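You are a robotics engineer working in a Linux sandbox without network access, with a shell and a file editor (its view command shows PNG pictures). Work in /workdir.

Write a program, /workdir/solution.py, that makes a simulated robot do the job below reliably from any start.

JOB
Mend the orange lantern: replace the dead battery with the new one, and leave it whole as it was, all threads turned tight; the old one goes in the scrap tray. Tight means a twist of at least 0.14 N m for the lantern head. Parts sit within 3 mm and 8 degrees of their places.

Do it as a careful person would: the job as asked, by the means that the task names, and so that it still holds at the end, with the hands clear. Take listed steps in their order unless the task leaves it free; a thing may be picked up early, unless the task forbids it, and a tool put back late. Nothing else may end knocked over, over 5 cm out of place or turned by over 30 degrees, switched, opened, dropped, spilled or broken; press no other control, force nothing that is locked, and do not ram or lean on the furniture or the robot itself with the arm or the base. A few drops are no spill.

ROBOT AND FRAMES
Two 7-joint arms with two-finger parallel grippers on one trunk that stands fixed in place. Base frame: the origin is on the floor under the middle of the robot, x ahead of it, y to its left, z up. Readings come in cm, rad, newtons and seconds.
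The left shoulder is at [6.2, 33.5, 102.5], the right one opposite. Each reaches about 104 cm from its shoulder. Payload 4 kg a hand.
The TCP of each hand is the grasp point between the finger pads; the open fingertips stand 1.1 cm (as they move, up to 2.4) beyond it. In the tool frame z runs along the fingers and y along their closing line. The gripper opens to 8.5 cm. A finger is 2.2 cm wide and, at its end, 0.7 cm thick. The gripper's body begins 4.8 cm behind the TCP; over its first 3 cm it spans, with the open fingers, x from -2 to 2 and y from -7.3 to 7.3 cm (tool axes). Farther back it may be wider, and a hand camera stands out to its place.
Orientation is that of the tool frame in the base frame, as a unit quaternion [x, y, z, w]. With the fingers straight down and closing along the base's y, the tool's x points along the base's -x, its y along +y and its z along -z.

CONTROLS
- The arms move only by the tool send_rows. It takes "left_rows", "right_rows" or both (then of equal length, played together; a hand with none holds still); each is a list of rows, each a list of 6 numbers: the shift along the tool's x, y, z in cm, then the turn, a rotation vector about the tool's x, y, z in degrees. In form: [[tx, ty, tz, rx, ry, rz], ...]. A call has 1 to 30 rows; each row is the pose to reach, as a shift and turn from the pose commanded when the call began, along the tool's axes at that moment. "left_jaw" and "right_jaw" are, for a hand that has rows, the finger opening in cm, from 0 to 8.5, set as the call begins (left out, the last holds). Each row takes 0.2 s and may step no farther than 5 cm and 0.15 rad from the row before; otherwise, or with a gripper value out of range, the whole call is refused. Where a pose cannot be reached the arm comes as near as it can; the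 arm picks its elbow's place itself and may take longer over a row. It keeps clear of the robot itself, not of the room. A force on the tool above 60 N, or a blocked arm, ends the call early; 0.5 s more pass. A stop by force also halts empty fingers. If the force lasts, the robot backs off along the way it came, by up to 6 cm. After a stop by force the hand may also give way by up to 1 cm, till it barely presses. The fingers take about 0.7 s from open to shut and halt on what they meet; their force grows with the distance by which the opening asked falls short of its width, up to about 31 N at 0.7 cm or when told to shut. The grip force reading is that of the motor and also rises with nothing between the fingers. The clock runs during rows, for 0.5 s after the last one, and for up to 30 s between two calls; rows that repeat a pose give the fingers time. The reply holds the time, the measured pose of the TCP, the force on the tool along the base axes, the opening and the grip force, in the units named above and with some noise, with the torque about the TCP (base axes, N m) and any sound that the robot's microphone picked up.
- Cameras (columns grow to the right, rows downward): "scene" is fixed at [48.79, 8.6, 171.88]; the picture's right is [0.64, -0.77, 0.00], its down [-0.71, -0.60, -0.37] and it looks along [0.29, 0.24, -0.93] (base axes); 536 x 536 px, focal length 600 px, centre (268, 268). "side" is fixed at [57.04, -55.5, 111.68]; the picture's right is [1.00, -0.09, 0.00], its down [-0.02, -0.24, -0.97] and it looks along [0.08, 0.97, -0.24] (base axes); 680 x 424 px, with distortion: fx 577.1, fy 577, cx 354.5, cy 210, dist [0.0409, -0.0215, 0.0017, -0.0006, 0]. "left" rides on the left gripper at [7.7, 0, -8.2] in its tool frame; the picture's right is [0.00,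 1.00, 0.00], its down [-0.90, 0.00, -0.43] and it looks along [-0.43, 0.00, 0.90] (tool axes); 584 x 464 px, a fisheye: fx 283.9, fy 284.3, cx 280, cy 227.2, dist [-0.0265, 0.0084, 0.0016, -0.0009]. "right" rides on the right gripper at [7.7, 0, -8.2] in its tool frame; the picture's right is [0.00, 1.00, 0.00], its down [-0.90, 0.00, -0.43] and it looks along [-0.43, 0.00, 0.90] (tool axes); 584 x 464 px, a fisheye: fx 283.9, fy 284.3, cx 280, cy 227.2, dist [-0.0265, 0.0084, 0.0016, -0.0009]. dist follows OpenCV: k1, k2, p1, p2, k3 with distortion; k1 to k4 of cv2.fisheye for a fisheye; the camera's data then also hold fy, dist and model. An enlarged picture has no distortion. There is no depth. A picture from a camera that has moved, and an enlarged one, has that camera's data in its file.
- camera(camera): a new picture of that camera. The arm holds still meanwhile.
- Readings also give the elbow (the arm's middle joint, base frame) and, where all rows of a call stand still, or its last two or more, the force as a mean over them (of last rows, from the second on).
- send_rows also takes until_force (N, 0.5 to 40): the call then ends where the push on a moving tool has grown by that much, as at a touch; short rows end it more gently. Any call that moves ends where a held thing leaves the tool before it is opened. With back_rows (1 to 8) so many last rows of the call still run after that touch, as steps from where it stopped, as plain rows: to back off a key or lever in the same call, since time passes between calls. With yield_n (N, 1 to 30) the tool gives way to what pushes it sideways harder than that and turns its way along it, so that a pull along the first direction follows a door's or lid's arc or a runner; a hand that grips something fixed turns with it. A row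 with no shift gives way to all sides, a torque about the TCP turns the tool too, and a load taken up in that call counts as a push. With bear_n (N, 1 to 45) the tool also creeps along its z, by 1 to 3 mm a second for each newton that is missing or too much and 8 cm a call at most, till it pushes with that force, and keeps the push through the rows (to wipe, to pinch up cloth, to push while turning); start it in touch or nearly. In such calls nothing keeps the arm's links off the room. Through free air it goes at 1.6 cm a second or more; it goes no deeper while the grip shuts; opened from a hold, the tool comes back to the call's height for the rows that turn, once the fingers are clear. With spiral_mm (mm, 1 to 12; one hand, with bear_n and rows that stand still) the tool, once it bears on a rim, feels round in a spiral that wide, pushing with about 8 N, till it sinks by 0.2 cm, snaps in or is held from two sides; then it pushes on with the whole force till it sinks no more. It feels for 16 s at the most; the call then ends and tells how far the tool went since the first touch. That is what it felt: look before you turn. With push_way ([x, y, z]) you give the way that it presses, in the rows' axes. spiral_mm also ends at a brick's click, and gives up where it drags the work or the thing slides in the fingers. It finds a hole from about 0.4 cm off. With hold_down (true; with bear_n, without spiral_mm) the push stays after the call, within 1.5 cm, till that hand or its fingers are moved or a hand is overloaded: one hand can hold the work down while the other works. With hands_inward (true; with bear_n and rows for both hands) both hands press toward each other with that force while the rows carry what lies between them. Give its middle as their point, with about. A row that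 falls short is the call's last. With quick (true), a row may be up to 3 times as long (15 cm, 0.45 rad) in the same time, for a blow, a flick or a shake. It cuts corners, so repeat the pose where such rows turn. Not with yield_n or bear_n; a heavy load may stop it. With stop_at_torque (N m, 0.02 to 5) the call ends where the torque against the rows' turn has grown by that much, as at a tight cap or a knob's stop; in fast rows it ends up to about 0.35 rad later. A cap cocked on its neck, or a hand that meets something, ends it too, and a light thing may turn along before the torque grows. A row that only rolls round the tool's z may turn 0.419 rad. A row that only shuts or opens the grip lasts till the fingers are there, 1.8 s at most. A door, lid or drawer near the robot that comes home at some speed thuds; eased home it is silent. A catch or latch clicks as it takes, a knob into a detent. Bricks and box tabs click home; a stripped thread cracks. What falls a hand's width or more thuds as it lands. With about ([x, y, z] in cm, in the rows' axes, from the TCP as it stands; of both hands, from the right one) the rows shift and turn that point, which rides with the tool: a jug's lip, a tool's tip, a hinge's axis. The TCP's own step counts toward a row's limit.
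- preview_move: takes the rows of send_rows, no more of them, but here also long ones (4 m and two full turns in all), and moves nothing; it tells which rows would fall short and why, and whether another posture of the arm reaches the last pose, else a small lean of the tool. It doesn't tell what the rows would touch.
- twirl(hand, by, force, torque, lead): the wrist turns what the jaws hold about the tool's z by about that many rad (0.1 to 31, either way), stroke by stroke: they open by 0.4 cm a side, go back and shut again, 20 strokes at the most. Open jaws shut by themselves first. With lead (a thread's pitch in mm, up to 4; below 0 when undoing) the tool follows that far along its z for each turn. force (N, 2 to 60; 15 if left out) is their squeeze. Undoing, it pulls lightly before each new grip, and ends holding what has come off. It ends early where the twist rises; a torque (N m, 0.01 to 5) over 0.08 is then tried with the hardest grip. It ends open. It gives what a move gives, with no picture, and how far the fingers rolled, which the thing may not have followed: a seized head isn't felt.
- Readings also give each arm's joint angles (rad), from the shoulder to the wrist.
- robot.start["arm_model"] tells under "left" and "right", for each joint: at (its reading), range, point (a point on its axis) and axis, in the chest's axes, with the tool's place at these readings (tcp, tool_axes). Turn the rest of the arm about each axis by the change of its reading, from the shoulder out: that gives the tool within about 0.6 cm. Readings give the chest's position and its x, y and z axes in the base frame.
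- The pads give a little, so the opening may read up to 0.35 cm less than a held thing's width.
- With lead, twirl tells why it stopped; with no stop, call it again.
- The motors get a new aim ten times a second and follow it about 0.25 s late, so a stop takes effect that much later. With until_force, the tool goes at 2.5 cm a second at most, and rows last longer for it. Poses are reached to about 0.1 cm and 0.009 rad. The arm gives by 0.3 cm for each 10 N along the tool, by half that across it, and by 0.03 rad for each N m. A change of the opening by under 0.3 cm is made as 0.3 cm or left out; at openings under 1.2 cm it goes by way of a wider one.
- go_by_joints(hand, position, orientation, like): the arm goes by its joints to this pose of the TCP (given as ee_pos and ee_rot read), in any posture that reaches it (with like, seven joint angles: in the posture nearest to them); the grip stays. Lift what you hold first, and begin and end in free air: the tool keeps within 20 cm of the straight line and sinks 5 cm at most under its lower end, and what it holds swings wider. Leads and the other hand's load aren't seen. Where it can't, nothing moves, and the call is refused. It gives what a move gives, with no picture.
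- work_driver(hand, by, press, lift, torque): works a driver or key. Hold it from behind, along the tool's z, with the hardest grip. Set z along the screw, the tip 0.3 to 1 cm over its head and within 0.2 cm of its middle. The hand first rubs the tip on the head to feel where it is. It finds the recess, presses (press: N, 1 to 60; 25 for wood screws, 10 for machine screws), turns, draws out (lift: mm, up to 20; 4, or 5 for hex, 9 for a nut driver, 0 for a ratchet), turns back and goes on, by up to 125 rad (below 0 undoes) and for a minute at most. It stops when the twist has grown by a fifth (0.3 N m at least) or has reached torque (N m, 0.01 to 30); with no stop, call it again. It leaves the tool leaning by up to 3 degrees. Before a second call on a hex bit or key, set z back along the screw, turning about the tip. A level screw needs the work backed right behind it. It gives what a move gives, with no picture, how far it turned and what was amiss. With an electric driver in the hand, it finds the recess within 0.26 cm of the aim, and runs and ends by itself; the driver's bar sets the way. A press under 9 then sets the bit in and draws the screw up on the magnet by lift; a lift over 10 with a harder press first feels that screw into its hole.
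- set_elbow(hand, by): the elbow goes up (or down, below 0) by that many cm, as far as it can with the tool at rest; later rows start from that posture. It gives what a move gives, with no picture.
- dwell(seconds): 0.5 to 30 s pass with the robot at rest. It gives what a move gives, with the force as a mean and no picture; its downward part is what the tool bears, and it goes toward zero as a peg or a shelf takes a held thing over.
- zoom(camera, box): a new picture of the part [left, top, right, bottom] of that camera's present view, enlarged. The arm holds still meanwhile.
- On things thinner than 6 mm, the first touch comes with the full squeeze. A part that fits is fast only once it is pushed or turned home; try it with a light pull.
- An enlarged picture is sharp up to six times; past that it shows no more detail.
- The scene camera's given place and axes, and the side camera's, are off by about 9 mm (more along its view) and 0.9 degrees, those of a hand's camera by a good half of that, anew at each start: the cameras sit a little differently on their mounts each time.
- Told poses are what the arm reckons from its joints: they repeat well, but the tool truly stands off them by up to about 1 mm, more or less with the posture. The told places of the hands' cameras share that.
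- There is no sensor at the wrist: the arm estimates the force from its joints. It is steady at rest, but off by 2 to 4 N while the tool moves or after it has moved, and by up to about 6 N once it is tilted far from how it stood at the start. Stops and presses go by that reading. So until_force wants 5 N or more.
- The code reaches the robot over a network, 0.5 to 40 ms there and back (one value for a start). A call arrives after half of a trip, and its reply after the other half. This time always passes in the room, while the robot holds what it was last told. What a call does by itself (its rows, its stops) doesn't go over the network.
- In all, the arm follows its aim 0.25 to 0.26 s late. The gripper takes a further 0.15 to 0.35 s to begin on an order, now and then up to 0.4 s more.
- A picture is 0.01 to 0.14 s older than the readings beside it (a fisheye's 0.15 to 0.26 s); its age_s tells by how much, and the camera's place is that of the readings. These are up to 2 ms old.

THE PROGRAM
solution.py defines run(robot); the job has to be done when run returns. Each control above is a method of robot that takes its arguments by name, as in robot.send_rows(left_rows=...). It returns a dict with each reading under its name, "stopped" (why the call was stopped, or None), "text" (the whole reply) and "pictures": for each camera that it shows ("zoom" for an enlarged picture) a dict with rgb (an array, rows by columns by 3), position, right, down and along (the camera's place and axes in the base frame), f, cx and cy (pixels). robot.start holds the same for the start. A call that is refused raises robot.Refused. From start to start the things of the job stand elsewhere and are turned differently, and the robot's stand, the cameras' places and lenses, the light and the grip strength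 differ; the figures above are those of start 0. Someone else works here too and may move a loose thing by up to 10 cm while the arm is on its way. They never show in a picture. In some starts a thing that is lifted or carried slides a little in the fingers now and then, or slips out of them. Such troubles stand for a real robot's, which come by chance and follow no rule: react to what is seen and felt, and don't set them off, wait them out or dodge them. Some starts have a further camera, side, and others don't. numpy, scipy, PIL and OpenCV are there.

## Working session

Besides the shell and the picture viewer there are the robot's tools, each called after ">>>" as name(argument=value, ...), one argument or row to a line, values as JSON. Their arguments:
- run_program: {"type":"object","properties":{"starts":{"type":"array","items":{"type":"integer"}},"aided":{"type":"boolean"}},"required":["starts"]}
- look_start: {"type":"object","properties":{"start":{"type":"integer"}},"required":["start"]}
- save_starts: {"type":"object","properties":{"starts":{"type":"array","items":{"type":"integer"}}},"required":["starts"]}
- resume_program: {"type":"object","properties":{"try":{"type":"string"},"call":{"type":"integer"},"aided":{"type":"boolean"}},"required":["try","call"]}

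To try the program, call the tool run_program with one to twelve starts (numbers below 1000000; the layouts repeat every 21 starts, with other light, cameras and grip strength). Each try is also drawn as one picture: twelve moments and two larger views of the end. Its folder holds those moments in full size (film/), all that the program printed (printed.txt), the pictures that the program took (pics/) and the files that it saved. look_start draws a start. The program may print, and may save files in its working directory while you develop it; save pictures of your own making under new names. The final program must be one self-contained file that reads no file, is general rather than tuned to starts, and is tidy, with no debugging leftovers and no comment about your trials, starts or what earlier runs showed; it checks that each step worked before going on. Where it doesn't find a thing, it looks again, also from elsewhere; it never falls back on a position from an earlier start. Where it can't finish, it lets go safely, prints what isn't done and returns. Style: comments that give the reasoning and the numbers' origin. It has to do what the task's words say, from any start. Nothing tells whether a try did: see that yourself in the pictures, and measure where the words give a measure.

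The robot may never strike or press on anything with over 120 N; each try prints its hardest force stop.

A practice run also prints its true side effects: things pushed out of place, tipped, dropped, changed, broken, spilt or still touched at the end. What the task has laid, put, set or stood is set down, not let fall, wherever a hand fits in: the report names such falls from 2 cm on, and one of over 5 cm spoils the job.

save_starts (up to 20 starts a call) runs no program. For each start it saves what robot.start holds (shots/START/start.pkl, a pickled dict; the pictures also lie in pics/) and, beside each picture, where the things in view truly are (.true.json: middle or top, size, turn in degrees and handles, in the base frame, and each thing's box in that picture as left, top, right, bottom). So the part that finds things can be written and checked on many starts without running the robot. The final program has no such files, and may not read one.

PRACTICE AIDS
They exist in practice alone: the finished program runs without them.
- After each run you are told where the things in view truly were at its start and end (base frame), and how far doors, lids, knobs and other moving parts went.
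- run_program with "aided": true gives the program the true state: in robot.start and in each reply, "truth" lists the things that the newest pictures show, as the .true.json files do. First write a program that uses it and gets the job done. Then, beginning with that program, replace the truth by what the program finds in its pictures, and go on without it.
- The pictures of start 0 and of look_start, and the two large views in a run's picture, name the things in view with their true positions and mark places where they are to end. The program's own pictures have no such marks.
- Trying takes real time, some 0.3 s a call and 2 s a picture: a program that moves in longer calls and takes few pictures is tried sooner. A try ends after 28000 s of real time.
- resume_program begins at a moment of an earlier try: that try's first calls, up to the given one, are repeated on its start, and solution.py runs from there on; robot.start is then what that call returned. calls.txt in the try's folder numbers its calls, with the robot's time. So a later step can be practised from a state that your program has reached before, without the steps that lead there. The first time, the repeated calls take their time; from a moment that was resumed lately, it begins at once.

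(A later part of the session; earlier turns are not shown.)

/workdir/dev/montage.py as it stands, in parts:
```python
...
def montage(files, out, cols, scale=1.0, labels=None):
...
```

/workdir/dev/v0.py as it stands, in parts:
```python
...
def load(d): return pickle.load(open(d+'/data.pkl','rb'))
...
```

View /workdir/dev/m1.png

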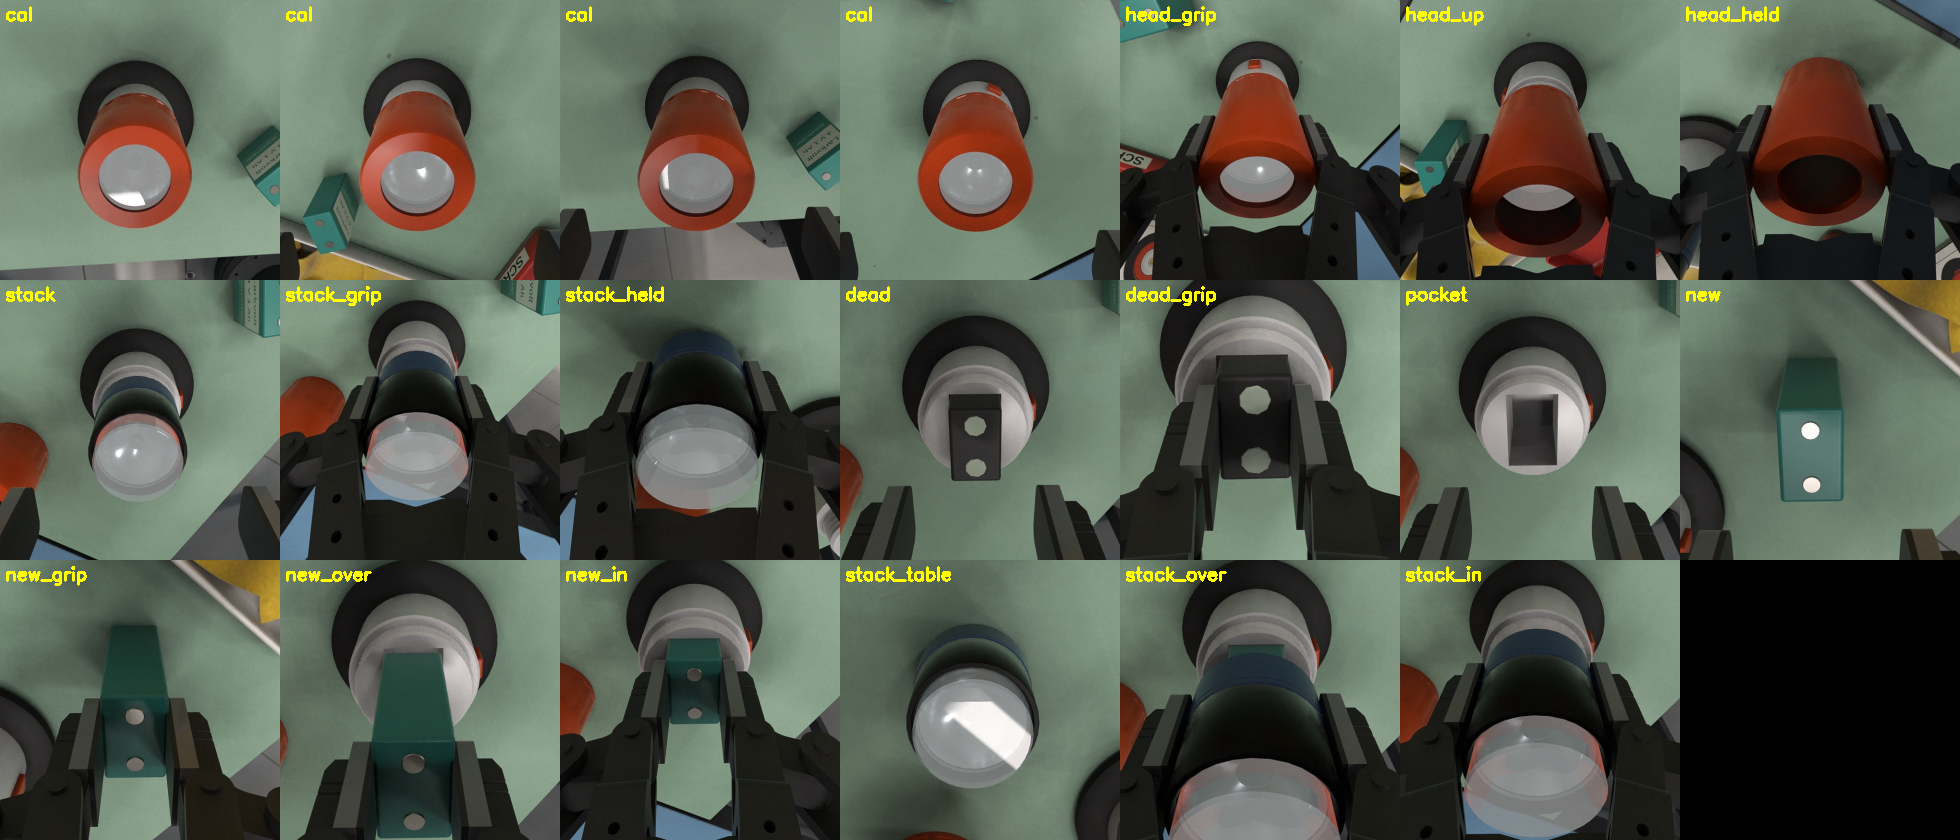

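```bash
cd /workdir; ls; ls dev src runs; cat dev/base.py; cat dev/e2.py
```

```text
dev
pics
runs
shots
solution.py
src
start0
dev:
base.py
e1.py
e2.py
last.sh
m1.png
m2.png
mk.sh
mm.py
montage.py
v0.py

runs:
002_start0
003_start0
004_start0
005_start0
006_start0
007_start0
008_start0
009_start0
010_start0
011_start0
012_start0
013_start0
014_start1
015_start1
016_start1
017_start1
018_start10
018_start11
018_start13
018_start14
018_start15
018_start2
018_start3
018_start4
018_start5
018_start7
018_start8
018_start9

src:
import cv2, numpy as np, math, pickle
from scipy.spatial.transform import Rotation as Rot
np.set_printoptions(precision=3, suppress=True, linewidth=160)

def down(yaw):
    """tool straight down; yaw (deg) about base z from the rest pose"""
    return Rot.from_euler('z', yaw, degrees=True) * Rot.from_quat([0, 1, 0, 0])

class Arm:
    def __init__(s, robot, side):
        s.robot, s.side, s.r = robot, side, robot.start
        s.truth = {}
        s.take(robot.start)
    def take(s, r):
        if s.side + '_ee_pos' in r: s.r = r
        for t in (r.get('truth') or []):
            s.truth[t['name']] = t
        return r
    @property
    def p(s): return np.array(s.r[s.side + '_ee_pos'], float)
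    @property
    def R(s): return Rot.from_quat(s.r[s.side + '_ee_rot'])
    @property
    def yaw(s):
        x = s.R.apply([-1, 0, 0]); return math.degrees(math.atan2(x[1], x[0]))
    @property
    def gap(s): return s.r[s.side + '_finger_gap']
    @property
    def F(s): return np.array(s.r[s.side + '_force'])
    @property
    def T(s): return np.array(s.r[s.side + '_torque'])
    @property
    def q(s): return np.array(s.r[s.side + '_joint angles'])
    def rows(s, rows, jaw=None, **kw):
        a = {s.side + '_rows': [[float(v) for v in r] for r in rows]}
        if jaw is not None: a[s.side + '_jaw'] = float(jaw)
        return s.take(s.robot.send_rows(**a, **kw))
    def move(s, p, R=None, step=3.0, jaw=None, hold=0, **kw):
        R = s.R if R is None else R
        while True:
            d = s.R.inv().apply(np.asarray(p, float) - s.p)
            w = (s.R.inv() * R).as_rotvec(degrees=True)
            n = max(1, math.ceil(np.linalg.norm(d) / step), math.ceil(np.linalg.norm(w) / 8))
            m = min(n, 30 - hold)
            rows = [np.r_[d, w] * (k + 1) / n for k in range(m)]
            r = s.rows(rows + [rows[-1]] * hold, jaw, **kw)
            if m == n or r['stopped']: return r
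    def jaw(s, w, n=1):
        return s.rows([[0] * 6] * n, w)
    def show(s, tag):
        print(f"[{tag}] t={s.r['time']:.1f} p={s.p} yaw={s.yaw:.1f} gap={s.gap} gf={s.r[s.side+'_grasp_force']} F={s.F} T={s.T} q7={s.q[6]:.2f} stop={s.r['stopped']}")
    def extra(s):
        keys = ('time', 'left_', 'right_', 'chest')
        print('   ', ' | '.join(l for l in s.r['text'].split('\n') if not l.startswith(keys)))
    def pic(s, cam=None):
        cam = cam or s.side
        return s.take(s.robot.camera(camera=cam))['pictures'][cam]
    def zoom(s, box, cam=None):
        return s.take(s.robot.zoom(camera=cam or s.side, box=[int(b) for b in box]))['pictures']['zoom']
    def tr(s, *names):
        for n, t in s.truth.items():
            if not names and ('duster' in n or 'dish' in n or 'holder' in n): continue
            if not names or n in names:
                print('     ', n, t.get('centre', t.get('top')), t.get('size'), 'yaw', t.get('yaw'), 'tilt', t.get('tilt'), t.get('foot_top_z'))

def save(p, name):
    cv2.imwrite(name + '.png', p['rgb'][:, :, ::-1])

def box_at(a, P, half):
    """zoom box round world point P in the hand camera (nominal)"""
    c = a.R.inv().apply(np.array(P)-a.p) - [7.7,0,-8.2]
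    v = np.array([c[1], c@[-0.9018,0,-0.4322], c@[-0.4322,0,0.9018]])
    th = math.atan2(np.hypot(*v[:2]), v[2]); u = v[:2]/max(1e-9,np.hypot(*v[:2]))*th*284+[280,227]
    h = half/np.linalg.norm(v)*284
    return [u[0]-h,u[1]-h,u[0]+h,u[1]+h]
from scipy import ndimage
import builtins
def print(*a): builtins.print(*a,file=open('log.txt','a'))
TZ=74.0
def project(pic, P):
    v=(np.asarray(P,float)-pic['position'])@np.array([pic['right'],pic['down'],pic['along']]).T
    if pic.get('model')=='fisheye':
        r=np.hypot(v[...,0],v[...,1]); th=np.arctan2(r,v[...,2]); k=pic['dist']
        s=th*(1+k[0]*th**2+k[1]*th**4+k[2]*th**6+k[3]*th**8)/np.maximum(r,1e-9)
    else: s=1/np.maximum(v[...,2],1e-3)
    return v[...,:2]*s[...,None]*[pic['f'],pic.get('fy',pic['f'])]+[pic['cx'],pic['cy']]
def green(rgb):
    h=cv2.cvtColor(cv2.GaussianBlur(rgb,(0,0),1.2),cv2.COLOR_RGB2HSV).astype(int)
    return (h[...,0]>38)&(h[...,0]<82)&(h[...,1]>25)&(h[...,1]<130)&(h[...,2]>60)
class J(Arm):
    def __init__(s,robot,side):
        super().__init__(robot,side); s.S=np.array([6,33 if side=='left' else -33,102.5]); s.data=[]; s.psi=s.yaw; s.tilt=0; s.last={}
    def take(s,r):
        super().take(r)
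        if 'time' not in r: return r
        if r['stopped'] and 'as much as was asked' not in r['stopped']: print('  STOP',r['time'],r['stopped'][:200])
        ex=[l[:120] for l in r['text'].split('\n') if not l.startswith(('time','left_','right_','chest','left joints','right joints','stopped'))]
        if ex and ex!=['']: print('  EXTRA',r['time'],ex)
        return r
    def mid(s): return s.psi+math.degrees(s.q[6])
    def near(s,yaw,per=360): m=s.mid(); return yaw+per*round((m-yaw)/per)
    def go(s,p,yaw=None,tilt=None,step=3,jaw=None,hold=0,**kw):
        yaw=s.psi if yaw is None else yaw; tilt=s.tilt if tilt is None else tilt
        ori=lambda y,t: down(y)*Rot.from_euler('y',t,degrees=True)
        p0,y0,t0=s.p,s.psi,s.tilt; p=np.array(p,float)
        n=max(1,math.ceil(np.linalg.norm(p-p0)/step),math.ceil((abs(yaw-y0)+abs(tilt-t0))/7.5))
        fr=[k/n for k in range(1,n+1)]+[1]*hold
        while fr:
            Ri,q=s.R.inv(),s.p
            rows=[np.r_[Ri.apply(p0+(p-p0)*f-q),(Ri*ori(y0+(yaw-y0)*f,t0+(tilt-t0)*f)).as_rotvec(degrees=True)] for f in fr[:20]]
            r=s.rows(rows,jaw,**kw); fr=fr[20:]
            if r['stopped']: break
        s.psi,s.tilt=yaw,tilt
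        return r
    def fine(s,p,yaw=None,tag=''):
        es=[]; s.go(p,yaw,hold=1,step=1)
        for k in range(5 if tag else 0):
            e=p-s.p; es.append((round(float(np.linalg.norm(e[:2])),3)))
            if es[-1]<0.03: break
            d=np.r_[s.R.inv().apply(e*.6),0,0,0]; s.rows([d+[0,0,-.6,0,0,0],d,d])
        if tag: print('  fine',tag,es)
    def keep(s,tag,p):
        s.data.append((tag,p,{k:v for k,v in s.r.items() if k not in('pictures','truth','text')},dict(s.truth))); pickle.dump(s.data,open('data.pkl','wb'))
        for n in ('lantern body','lantern head','new battery','dead battery','contact cap','scrap tray inside'):
            t=s.truth.get(n)
            if not t: continue
            c=np.array(t.get('centre',t.get('top')))
            if t.get('tilt',0) and t['tilt']>1: print('  TILT',tag,n,t['tilt'],c)
        return p
    def look(s,tag,P,half): return s.keep(tag,s.zoom(np.clip(box_at(s,P,half),0,[584,464,584,464])))
    def T(s,n): t=s.truth[n]; return np.array(t.get('centre',t.get('top')),float)
    def inside(s,p):
        d=np.array(p[:2])-s.S[:2]; rm=math.sqrt(72**2-(p[2]+31-102.5)**2); r=np.linalg.norm(d)
        return np.r_[s.S[:2]+d*min(1,rm/r),p[2]]
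    def spot(s,near,avoid):
        pics=[s.keep('wide',s.pic()),s.keep('scene',s.pic('scene'))]
        X,Y=np.meshgrid(np.arange(30,110,.5),np.arange(-80,80,.5),indexing='ij'); P=np.dstack([X,Y,X*0+TZ]); free=X<0
        for p in pics:
            u=project(p,P).astype(np.float32); free|=cv2.remap(green(p['rgb']).astype(np.uint8),u[...,0],u[...,1],cv2.INTER_NEAREST)>0
        D=ndimage.distance_transform_edt(free)*.5; r=np.hypot(X-s.S[0],Y-s.S[1])
        sc=np.minimum(D,7)
        for a in avoid: sc=np.minimum(sc,np.hypot(X-a[0],Y-a[1])-5)
        sc=sc-0.03*np.hypot(X-near[0],Y-near[1])-100*((r>67)|(r<42))
        i=np.unravel_index(np.argmax(sc),sc.shape); print('  spot',X[i],Y[i],sc[i].round(1)); return np.array([X[i],Y[i]])
    def bestyaw(s,xy,obs):
        ys=s.mid()+np.arange(-120,121,10)
        def cl(y):
            R=down(y); pts=R.apply([[0,7,0],[0,-7,0],[0,4,0],[0,-4,0],[7.7,0,0]])[:,:2]+xy[:2]
            return min(7,min(np.linalg.norm(pts-o[:2],axis=1).min() for o in obs))-abs(y-s.psi)*0.002
        return max(ys,key=cl)
    def rel(s,tag,n):
        t=s.truth[n]; print(f"  {tag} t={s.r['time']:.0f} in hand",s.R.inv().apply(s.T(n)-s.p).round(2),'tilt',t['tilt'],'gap',s.gap,'gf',s.r[s.side+'_grasp_force'])
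    def put(s,tag,xy,z,name,above):
        s.fine(np.r_[xy,z+above],tag=tag); s.look(tag+'_over',np.r_[xy,80.5],5); s.rel(tag,name)
        s.go(np.r_[xy,z-0.5],step=0.25,until_force=6)
        if s.p[2]>z+0.2:
            print('  blocked',tag,s.p[2]-z); s.rows([[0]*6]*3,bear_n=9,spiral_mm=3)
            if s.p[2]>z+0.2: s.go(np.r_[s.p[:2],z-0.5],step=0.25,until_force=6)
        s.look(tag+'_in',np.r_[xy,80.5],5); print('  put',tag,'dz',round(s.p[2]-z,2)); s.rel(tag,name)
def run(robot):
    T0={t['name']:t for t in robot.start['truth']}
    a=J(robot,'left' if T0['lantern body']['centre'][1]>0 else 'right')
    def moved(tag):
        for n in ('lantern body','new battery','scrap tray inside'):
            c0=np.array(a.last.get(n,T0[n].get('centre',T0[n].get('top'))))
            if np.linalg.norm(a.T(n)[:2]-c0[:2])>1: print('  MOVED',tag,n,c0,a.T(n),a.truth[n]['yaw'])
            a.last[n]=a.T(n)
    L=a.T('lantern head'); az=math.degrees(math.atan2(*(L[:2]-a.S[:2])[::-1]))
    a.go(a.inside([L[0],L[1],98]),a.near(az+180),hold=2); a.keep('wide',a.pic()); moved('survey'); L=a.T('lantern head')
    m=a.mid(); print('mid',m,'az',az)
    for dy,z in ((0,98),(120,92),(0,90),(-120,92)):
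        a.go(a.inside([L[0],L[1],z]),m+dy,hold=2); a.look('cal',[L[0],L[1],81],7.5); moved('cal'); L=a.T('lantern head')
    a.go(a.inside([L[0],L[1],89]),m-150); a.fine(np.r_[L[:2],83.6]); a.jaw(0); a.look('head_grip',[L[0],L[1],81],7); moved('grip')
    y0=m-150
    for k in range(4):
        a.rows([[0]*6]*5,bear_n=16 if k==0 else 10)
        a.rows([[0,0,0,0,0,-9.5*(i+1)] for i in range(30)],bear_n=16 if k==0 else 10); a.psi+=285; z=a.p[2]
        a.rows([[0,0,-0.5,0,0,0]])
        if k<3:
            a.jaw(7.5); a.rows([[0,0,0,0,0,19*(i+1)] for i in range(15)]); a.psi-=285; a.go(np.r_[a.p[:2],83.6+0.16*(k+1)],y0); a.jaw(0)
    a.go(a.p+[0,0,0.8],step=.3,hold=2); a.look('head_up',[L[0],L[1],81],7); a.rel('head_up','lantern head'); print('  body',a.T('lantern body'),a.truth['lantern body']['yaw']-T0['lantern body']['yaw'])
    a.go(a.p+[0,0,6],step=.5); zh=a.p[2]-a.truth['lantern head']['foot_top_z'][0]
    L=a.T('lantern body'); H=a.spot(L,[L,a.T('new battery')]); moved('spot'); a.rel('lifted','lantern head')
    zh=a.p[2]-a.truth['lantern head']['foot_top_z'][0]
    a.go(np.r_[H,a.p[2]],a.bestyaw(H,[L,a.T('new battery')]),step=2); a.go(np.r_[H,TZ+zh+1],hold=2); a.look('head_held',np.r_[H,78],6); a.rel('carried','lantern head')
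    a.go(np.r_[H,TZ+zh-.6],step=.2,until_force=6); a.jaw(7.5); a.go(np.r_[H,90]); yh=a.psi
    a.go(a.inside(np.r_[L[:2],90]),a.near(a.truth['lantern body']['yaw'],180),hold=2); a.look('stack',np.r_[L[:2],81],7); L=a.T('contact cap'); ys=a.psi
    a.fine(np.r_[L[:2],82.4]); a.jaw(0); a.look('stack_grip',np.r_[L[:2],81],6); a.go(a.p+[0,0,3],step=.4)
    K=a.spot(L,[L,H,a.T('new battery')]); moved('spot2'); a.rel('lifted','contact cap')
    a.go(np.r_[K,a.p[2]],a.bestyaw(K,[L,H,a.T('new battery')]),step=1.5); a.go(np.r_[K,77.6],step=1.5,hold=2); a.look('stack_held',np.r_[K,77],5); a.rel('carried','contact cap')
    a.go(np.r_[K,76],step=.2,until_force=6); a.jaw(6.5); a.go(np.r_[K,88]); yk=a.psi
    a.go(a.inside(np.r_[L[:2],88]),ys,jaw=4,hold=2); a.look('dead',np.r_[L[:2],79],6)
    D=a.T('dead battery'); Y=a.T('scrap tray inside'); d=Y[:2]-a.S[:2]; r=np.linalg.norm(d); Y=a.S[:2]+d*(r-1)/r
    th=next(t for t in range(0,45) if np.hypot(r-1-31*math.sin(math.radians(t)),86+31*math.cos(math.radians(t))-102.5)<72)
    yd=a.near(a.truth['dead battery']['yaw'],180); sg=1 if math.cos(math.radians(yd-az))<0 else -1
    c,s_=math.cos(math.radians(th)),math.sin(math.radians(th)); zt=80.05+1.1*s_+2.35*c
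    off=(down(yd)*Rot.from_euler('y',sg*th,degrees=True)).apply([0,0,-1.8]); off[2]=0
    a.go(np.r_[D[:2],87]+off,yd,sg*th); a.fine(np.r_[D[:2],zt]+off); a.jaw(0); a.look('dead_grip',np.r_[L[:2],80],4); a.rel('dead grip th%d'%th,'dead battery'); a.go(a.p+[0,0,7],step=.5)
    a.keep('wide',a.pic()); moved('tray'); a.rel('lifted','dead battery')
    azt=math.degrees(math.atan2(d[1],d[0])); yt=a.near(azt+(180 if sg>0 else 0))
    P=a.S[:2]+d*min(1,(r-12)/r); a.go(np.r_[P,a.p[2]],yt,step=2); a.go(np.r_[Y,zt+3],step=2,hold=2); a.keep('tray',a.pic()); moved('tray2'); a.rel('carried','dead battery')
    a.go(np.r_[Y,zt-1.4],step=.3,until_force=6); a.jaw(4); a.go(np.r_[Y,85.5]); a.go(np.r_[P,90]); a.go(a.inside(np.r_[L[:2],88]),ys,0,hold=2); a.look('pocket',np.r_[L[:2],79],6)
    B=a.T('new battery'); yb=a.near(a.truth['new battery']['yaw'],180)
    a.go(a.inside(np.r_[B[:2],88]),yb,hold=2); a.keep('wide',a.pic()); moved('bat'); B=a.T('new battery'); a.look('new',B,5)
    if np.linalg.norm(B[:2]-a.S[:2])>71.3: print('too far'); return
    yb=a.near(a.truth['new battery']['yaw'],180); a.go(a.inside(np.r_[B[:2],86]),yb); a.fine(np.r_[B[:2],81.3]); a.jaw(0); a.look('new_grip',B,5); moved('bat2'); a.rel('grip','new battery')
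    a.go(a.inside(np.r_[B[:2],89.5])); L=a.T('lantern body'); a.go(np.r_[L[:2],89.5],a.near(a.truth['lantern body']['yaw'],180),step=2)
    a.put('new',L[:2],82.5,'new battery',4.9); a.jaw(4); a.go(a.p+[0,0,6])
    a.go(np.r_[K,88],yk,jaw=6.5,hold=2); a.look('stack_table',np.r_[K,77],5); K=a.T('contact cap'); a.fine(np.r_[K[:2],76.6]); a.jaw(0); a.go(np.r_[K[:2],85.5],step=1.5)
    L=a.T('new battery'); a.go(np.r_[L[:2],85.5],ys,step=1.5); a.put('stack',L[:2],82.4,'contact cap',1.9); a.jaw(6.5); a.go(a.p+[0,0,7])
    a.go(np.r_[H,88],yh,jaw=7.5,hold=2); a.look('head_table',np.r_[H,78],6); H=a.T('lantern head'); a.fine(np.r_[H[:2],78.7]); a.jaw(0); a.go(np.r_[H[:2],91])
    L=a.T('contact cap'); a.go(np.r_[L[:2],91],m+140,step=2); a.put('head',L[:2],84.15,'lantern head',6.5)
    for k in range(4):
        a.rows([[0]*6]*5,bear_n=10)
        a.rows([[0,0,0,0,0,9*(i+1)] for i in range(30)],bear_n=10); a.psi-=270; z=a.p[2]
        if k<3:
            a.rows([[0,0,-0.4,0,0,0]]); a.jaw(7.5); a.rows([[0,0,0,0,0,-18*(i+1)] for i in range(15)]); a.psi+=270; a.go(np.r_[a.p[:2],z]); a.jaw(0)
    a.rows([[0]*6]*6,bear_n=20)
    for k in range(3):
        a.rows([[0,0,0,0,0,2*(i+1)] for i in range(3)]+[[0,0,0,0,0,6]]*3); Tz=a.r[a.side+'_torque'][2]; a.look('tight',np.r_[L[:2],79],6)
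        print('  tight',Tz,a.F[2],a.truth['lantern body']['yaw']-T0['lantern body']['yaw'],a.T('lantern head'))
    a.psi-=18; a.rows([[0,0,-0.7,0,0,0]]); a.jaw(8.5); a.go(a.inside(a.p+[0,0,8]))
    print('END')
```

```bash
cd /workdir; cat dev/v0.py dev/mm.py dev/montage.py dev/last.sh dev/mk.sh; cat shots/0/pics/000_scene.true.json | head -c 3000; ls shots/0/pics
```

```text
import cv2, numpy as np, math, pickle, glob, sys
from scipy.spatial.transform import Rotation as Rot
from scipy.optimize import least_squares
from scipy.ndimage import map_coordinates
np.set_printoptions(precision=3, suppress=True, linewidth=170)
sys.path.insert(0,'/workdir/dev')
from montage import montage
DARK=(-1,0,0); ORANGE=(1,-1,0)
def rings(*rz,n=48):
    a=np.arange(n)*2*np.pi/n
    return np.vstack([np.c_[r*np.cos(a),r*np.sin(a),np.full(n,z)] for r,z in rz])
def box(x,y,z): return np.array([[a,b,c] for a in x for b in y for c in z],float)
def load(d): return pickle.load(open(d+'/data.pkl','rb'))
def proj(p,P,cal):
    A=np.array([p['right'],p['down'],p['along']])
    v=((P-p['position'])@A.T-cal[:3])@Rot.from_rotvec(cal[3:]).as_matrix()
    return v[:,:2]/v[:,2:]*p['f']+[p['cx'],p['cy']]
def edges(p,parts,cal,reach,step=6):
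    """parts: (fn(theta)->verts world, chan) evaluated; returns per part (i,j,t,normal,found px, strength)"""
    U=[proj(p,V,cal) for V,c in parts]; H=[cv2.convexHull(u.astype(np.float32),returnPoints=False)[:,0] for u in U]
    out=[]; h,w=p['rgb'].shape[:2]
    for k,(V,c) in enumerate(parts):
        if c is None: continue
        u=U[k][H[k]]; e=np.roll(u,-1,0)-u; l=np.hypot(*e.T); cum=np.r_[0,np.cumsum(l)]
        s=np.arange(step/2,cum[-1],step); i=np.searchsorted(cum,s)-1; t=(s-cum[i])/l[i]
        q=u[i]+e[i]*t[:,None]; n=np.c_[e[i,1],-e[i,0]]/l[i,None]; n*=np.sign(((q-u.mean(0))*n).sum(1))[:,None]
        M=np.zeros((h,w),np.uint8)
        for m in range(k+1,len(parts)): cv2.fillConvexPoly(M,U[m][H[m]].round().astype(np.int32),1)
        M=cv2.dilate(M,np.ones((9,9),np.uint8))
        ok=(q>4).all(1)&(q<[w-5,h-5]).all(1); ok[ok]=M[q[ok,1].astype(int),q[ok,0].astype(int)]==0
        F=cv2.GaussianBlur(p['rgb'].astype(np.float32)@np.float32(c),(0,0),1.2)
        d=np.arange(-reach-1,reach+2); S=q[ok,None]+n[ok,None]*d[:,None]
        prof=map_coordinates(F,[S[...,1],S[...,0]],order=1,mode='nearest'); g=(prof[:,:-2]-prof[:,2:])/2
        b=np.argmax((g*np.exp(-.5*(d[1:-1]/reach)**2))[:,1:-1],1)+1; r=np.arange(len(b)); g0,g1,g2=g[r,b-1],g[r,b],g[r,b+1]
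        off=d[1:-1][b]+np.clip(.5*(g0-g2)/np.minimum(g0-2*g1+g2,-1e-6),-1,1); good=g1>2.5
        out.append((k,H[k][i][ok][good],np.roll(H[k],-1)[i][ok][good],t[ok][good],n[ok][good],(q[ok]+n[ok]*off[:,None])[good],g1[good]))
    return out
def resid(p,parts,cal,E):
    return np.concatenate([((proj(p,parts[k][0][i]*(1-t[:,None])+parts[k][0][j]*t[:,None],cal)-x)*n).sum(1) for k,i,j,t,n,x,g in E])
def draw(p,parts,cal,E):
    im=p['rgb'][:,:,::-1].copy()
    for V,c in parts: cv2.polylines(im,[(cv2.convexHull(proj(p,V,cal).astype(np.float32))*16).round().astype(np.int32)],True,(0,255,255) if c else (255,0,255),1,cv2.LINE_AA,4)
    r=resid(p,parts,cal,E)
    for x,e in zip(np.vstack([e[5] for e in E]),r): cv2.circle(im,tuple(x.round().astype(int)),1,(0,255,0) if abs(e)<1 else (0,0,255),-1)
    return im
import sys,glob; sys.path.insert(0,'/workdir/dev')
from montage import montage
d=sorted(glob.glob('/workdir/runs/*/'))[-1]
args=sys.argv[1:]
if args[0].startswith('runs/'): d='/workdir/'+args.pop(0)+'/'
cols=int(args[0]); sc=float(args[1]); fs=[]
for n in args[2:]: fs+=sorted(glob.glob(d+n+'.png'))
montage(fs,'/workdir/dev/m1.png',cols,sc,[f.split('/')[-1][:-4] for f in fs])
import cv2, numpy as np, sys
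def montage(files, out, cols, scale=1.0, labels=None):
    ims=[]
    for i,f in enumerate(files):
        im=cv2.imread(f) if isinstance(f,str) else f.copy()
        if im is None: im=np.zeros((100,100,3),np.uint8)
        im=cv2.resize(im,None,fx=scale,fy=scale,interpolation=cv2.INTER_AREA if scale<1 else cv2.INTER_CUBIC)
        if labels: cv2.putText(im,str(labels[i]),(5,20),0,0.6,(0,255,255),2)
        ims.append(im)
    h=max(i.shape[0] for i in ims); w=max(i.shape[1] for i in ims)
    rows=(len(ims)+cols-1)//cols
    M=np.zeros((rows*h,cols*w,3),np.uint8)
    for k,im in enumerate(ims):
        M[k//cols*h:k//cols*h+im.shape[0],k%cols*w:k%cols*w+im.shape[1]]=im
    cv2.imwrite(out,M)
#!/bin/bash
ls -d /workdir/runs/*/ | sort | tail -${1:-1}
#!/bin/bash
# joins the given parts to solution.py
cd /workdir; cat "$@" > solution.py
{"time_s": 0.0, "things": [{"name": "lantern body", "centre": [68.7, 36.7, 76.9], "size": [8.4, 8.4, 5.8], "yaw": -90.0, "tilt": 0, "foot_top_z": [74.0, 79.8], "box": [191, 290, 240, 333]}, {"name": "new battery", "centre": [59.9, 41.2, 77.1], "size": [3.5, 2.2, 6.2], "yaw": -86.0, "tilt": 0, "foot_top_z": [74.0, 80.2], "box": [144, 309, 173, 341]}, {"name": "reflector cup", "centre": [68.7, 36.7, 83.3], "size": [4.7, 4.7, 3.0], "yaw": -90.0, "tilt": 0, "foot_top_z": [81.8, 84.8], "box": [200, 275, 223, 296]}, {"name": "thick lens", "centre": [68.7, 36.7, 85.0], "size": [4.1, 4.1, 1.3], "yaw": -90.0, "tilt": 0, "foot_top_z": [84.4, 85.7], "box": [200, 275, 223, 296]}, {"name": "lantern head", "centre": [68.7, 36.7, 82.5], "size": [5.7, 5.7, 7.2], "yaw": -90.0, "tilt": 0, "foot_top_z": [78.8, 86.1], "box": [193, 269, 231, 317]}, {"name": "scrap tray inside", "top": [81.2, 21.0, 74.4], "size": [11.4, 9.4], "yaw": -90.0}, {"name": "duster", "centre":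 [63.8, 8.0, 75.6], "corners": [[53.4, -1.1, 74.5], [74.4, -1.0, 74.5], [74.6, 17.1, 74.5], [55.3, 17.1, 74.6]], "top_z": 79.0, "own_corners": [[55.3, 17.1, 74.6], [53.4, -1.1, 74.5], [74.4, -1.0, 74.5], [74.6, 17.1, 74.5]], "lies_open": 0.54, "box": [251, 358, 414, 536]}, {"name": "rag dish", "centre": [64.0, 8.0, 75.1], "size": [19.0, 22.0, 2.2], "yaw": -90.0, "tilt": 0, "foot_top_z": [74.0, 76.2], "box": [242, 353, 420, 536]}]}000_left.json
000_left.png
000_left.true.json
000_right.json
000_right.png
000_right.true.json
000_scene.json
000_scene.png
000_scene.true.json
000_side.json
000_side.png
000_side.true.json
```

```bash
cd /workdir; cat > dev/show.py <<'E'
import sys; sys.path.insert(0,'/workdir/dev')
from v0 import *
D=load(sys.argv[1]); idx=[int(i) for i in sys.argv[4:]] or range(len(D))
montage([D[i][1]['rgb'][:,:,::-1] for i in idx],'/workdir/dev/m1.png',int(sys.argv[2]),float(sys.argv[3]),[f'{i} {D[i][0]}' for i in idx])
E
python dev/show.py runs/018_start2 7 0.45; python - <<'E'
import sys; sys.path.insert(0,'/workdir/dev')
from montage import montage
montage([f'/workdir/shots/{i}/pics/000_scene.png' for i in range(20)],'/workdir/dev/m2.png',5,0.7,list(range(20)))
E
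```

```text
(no output)
```

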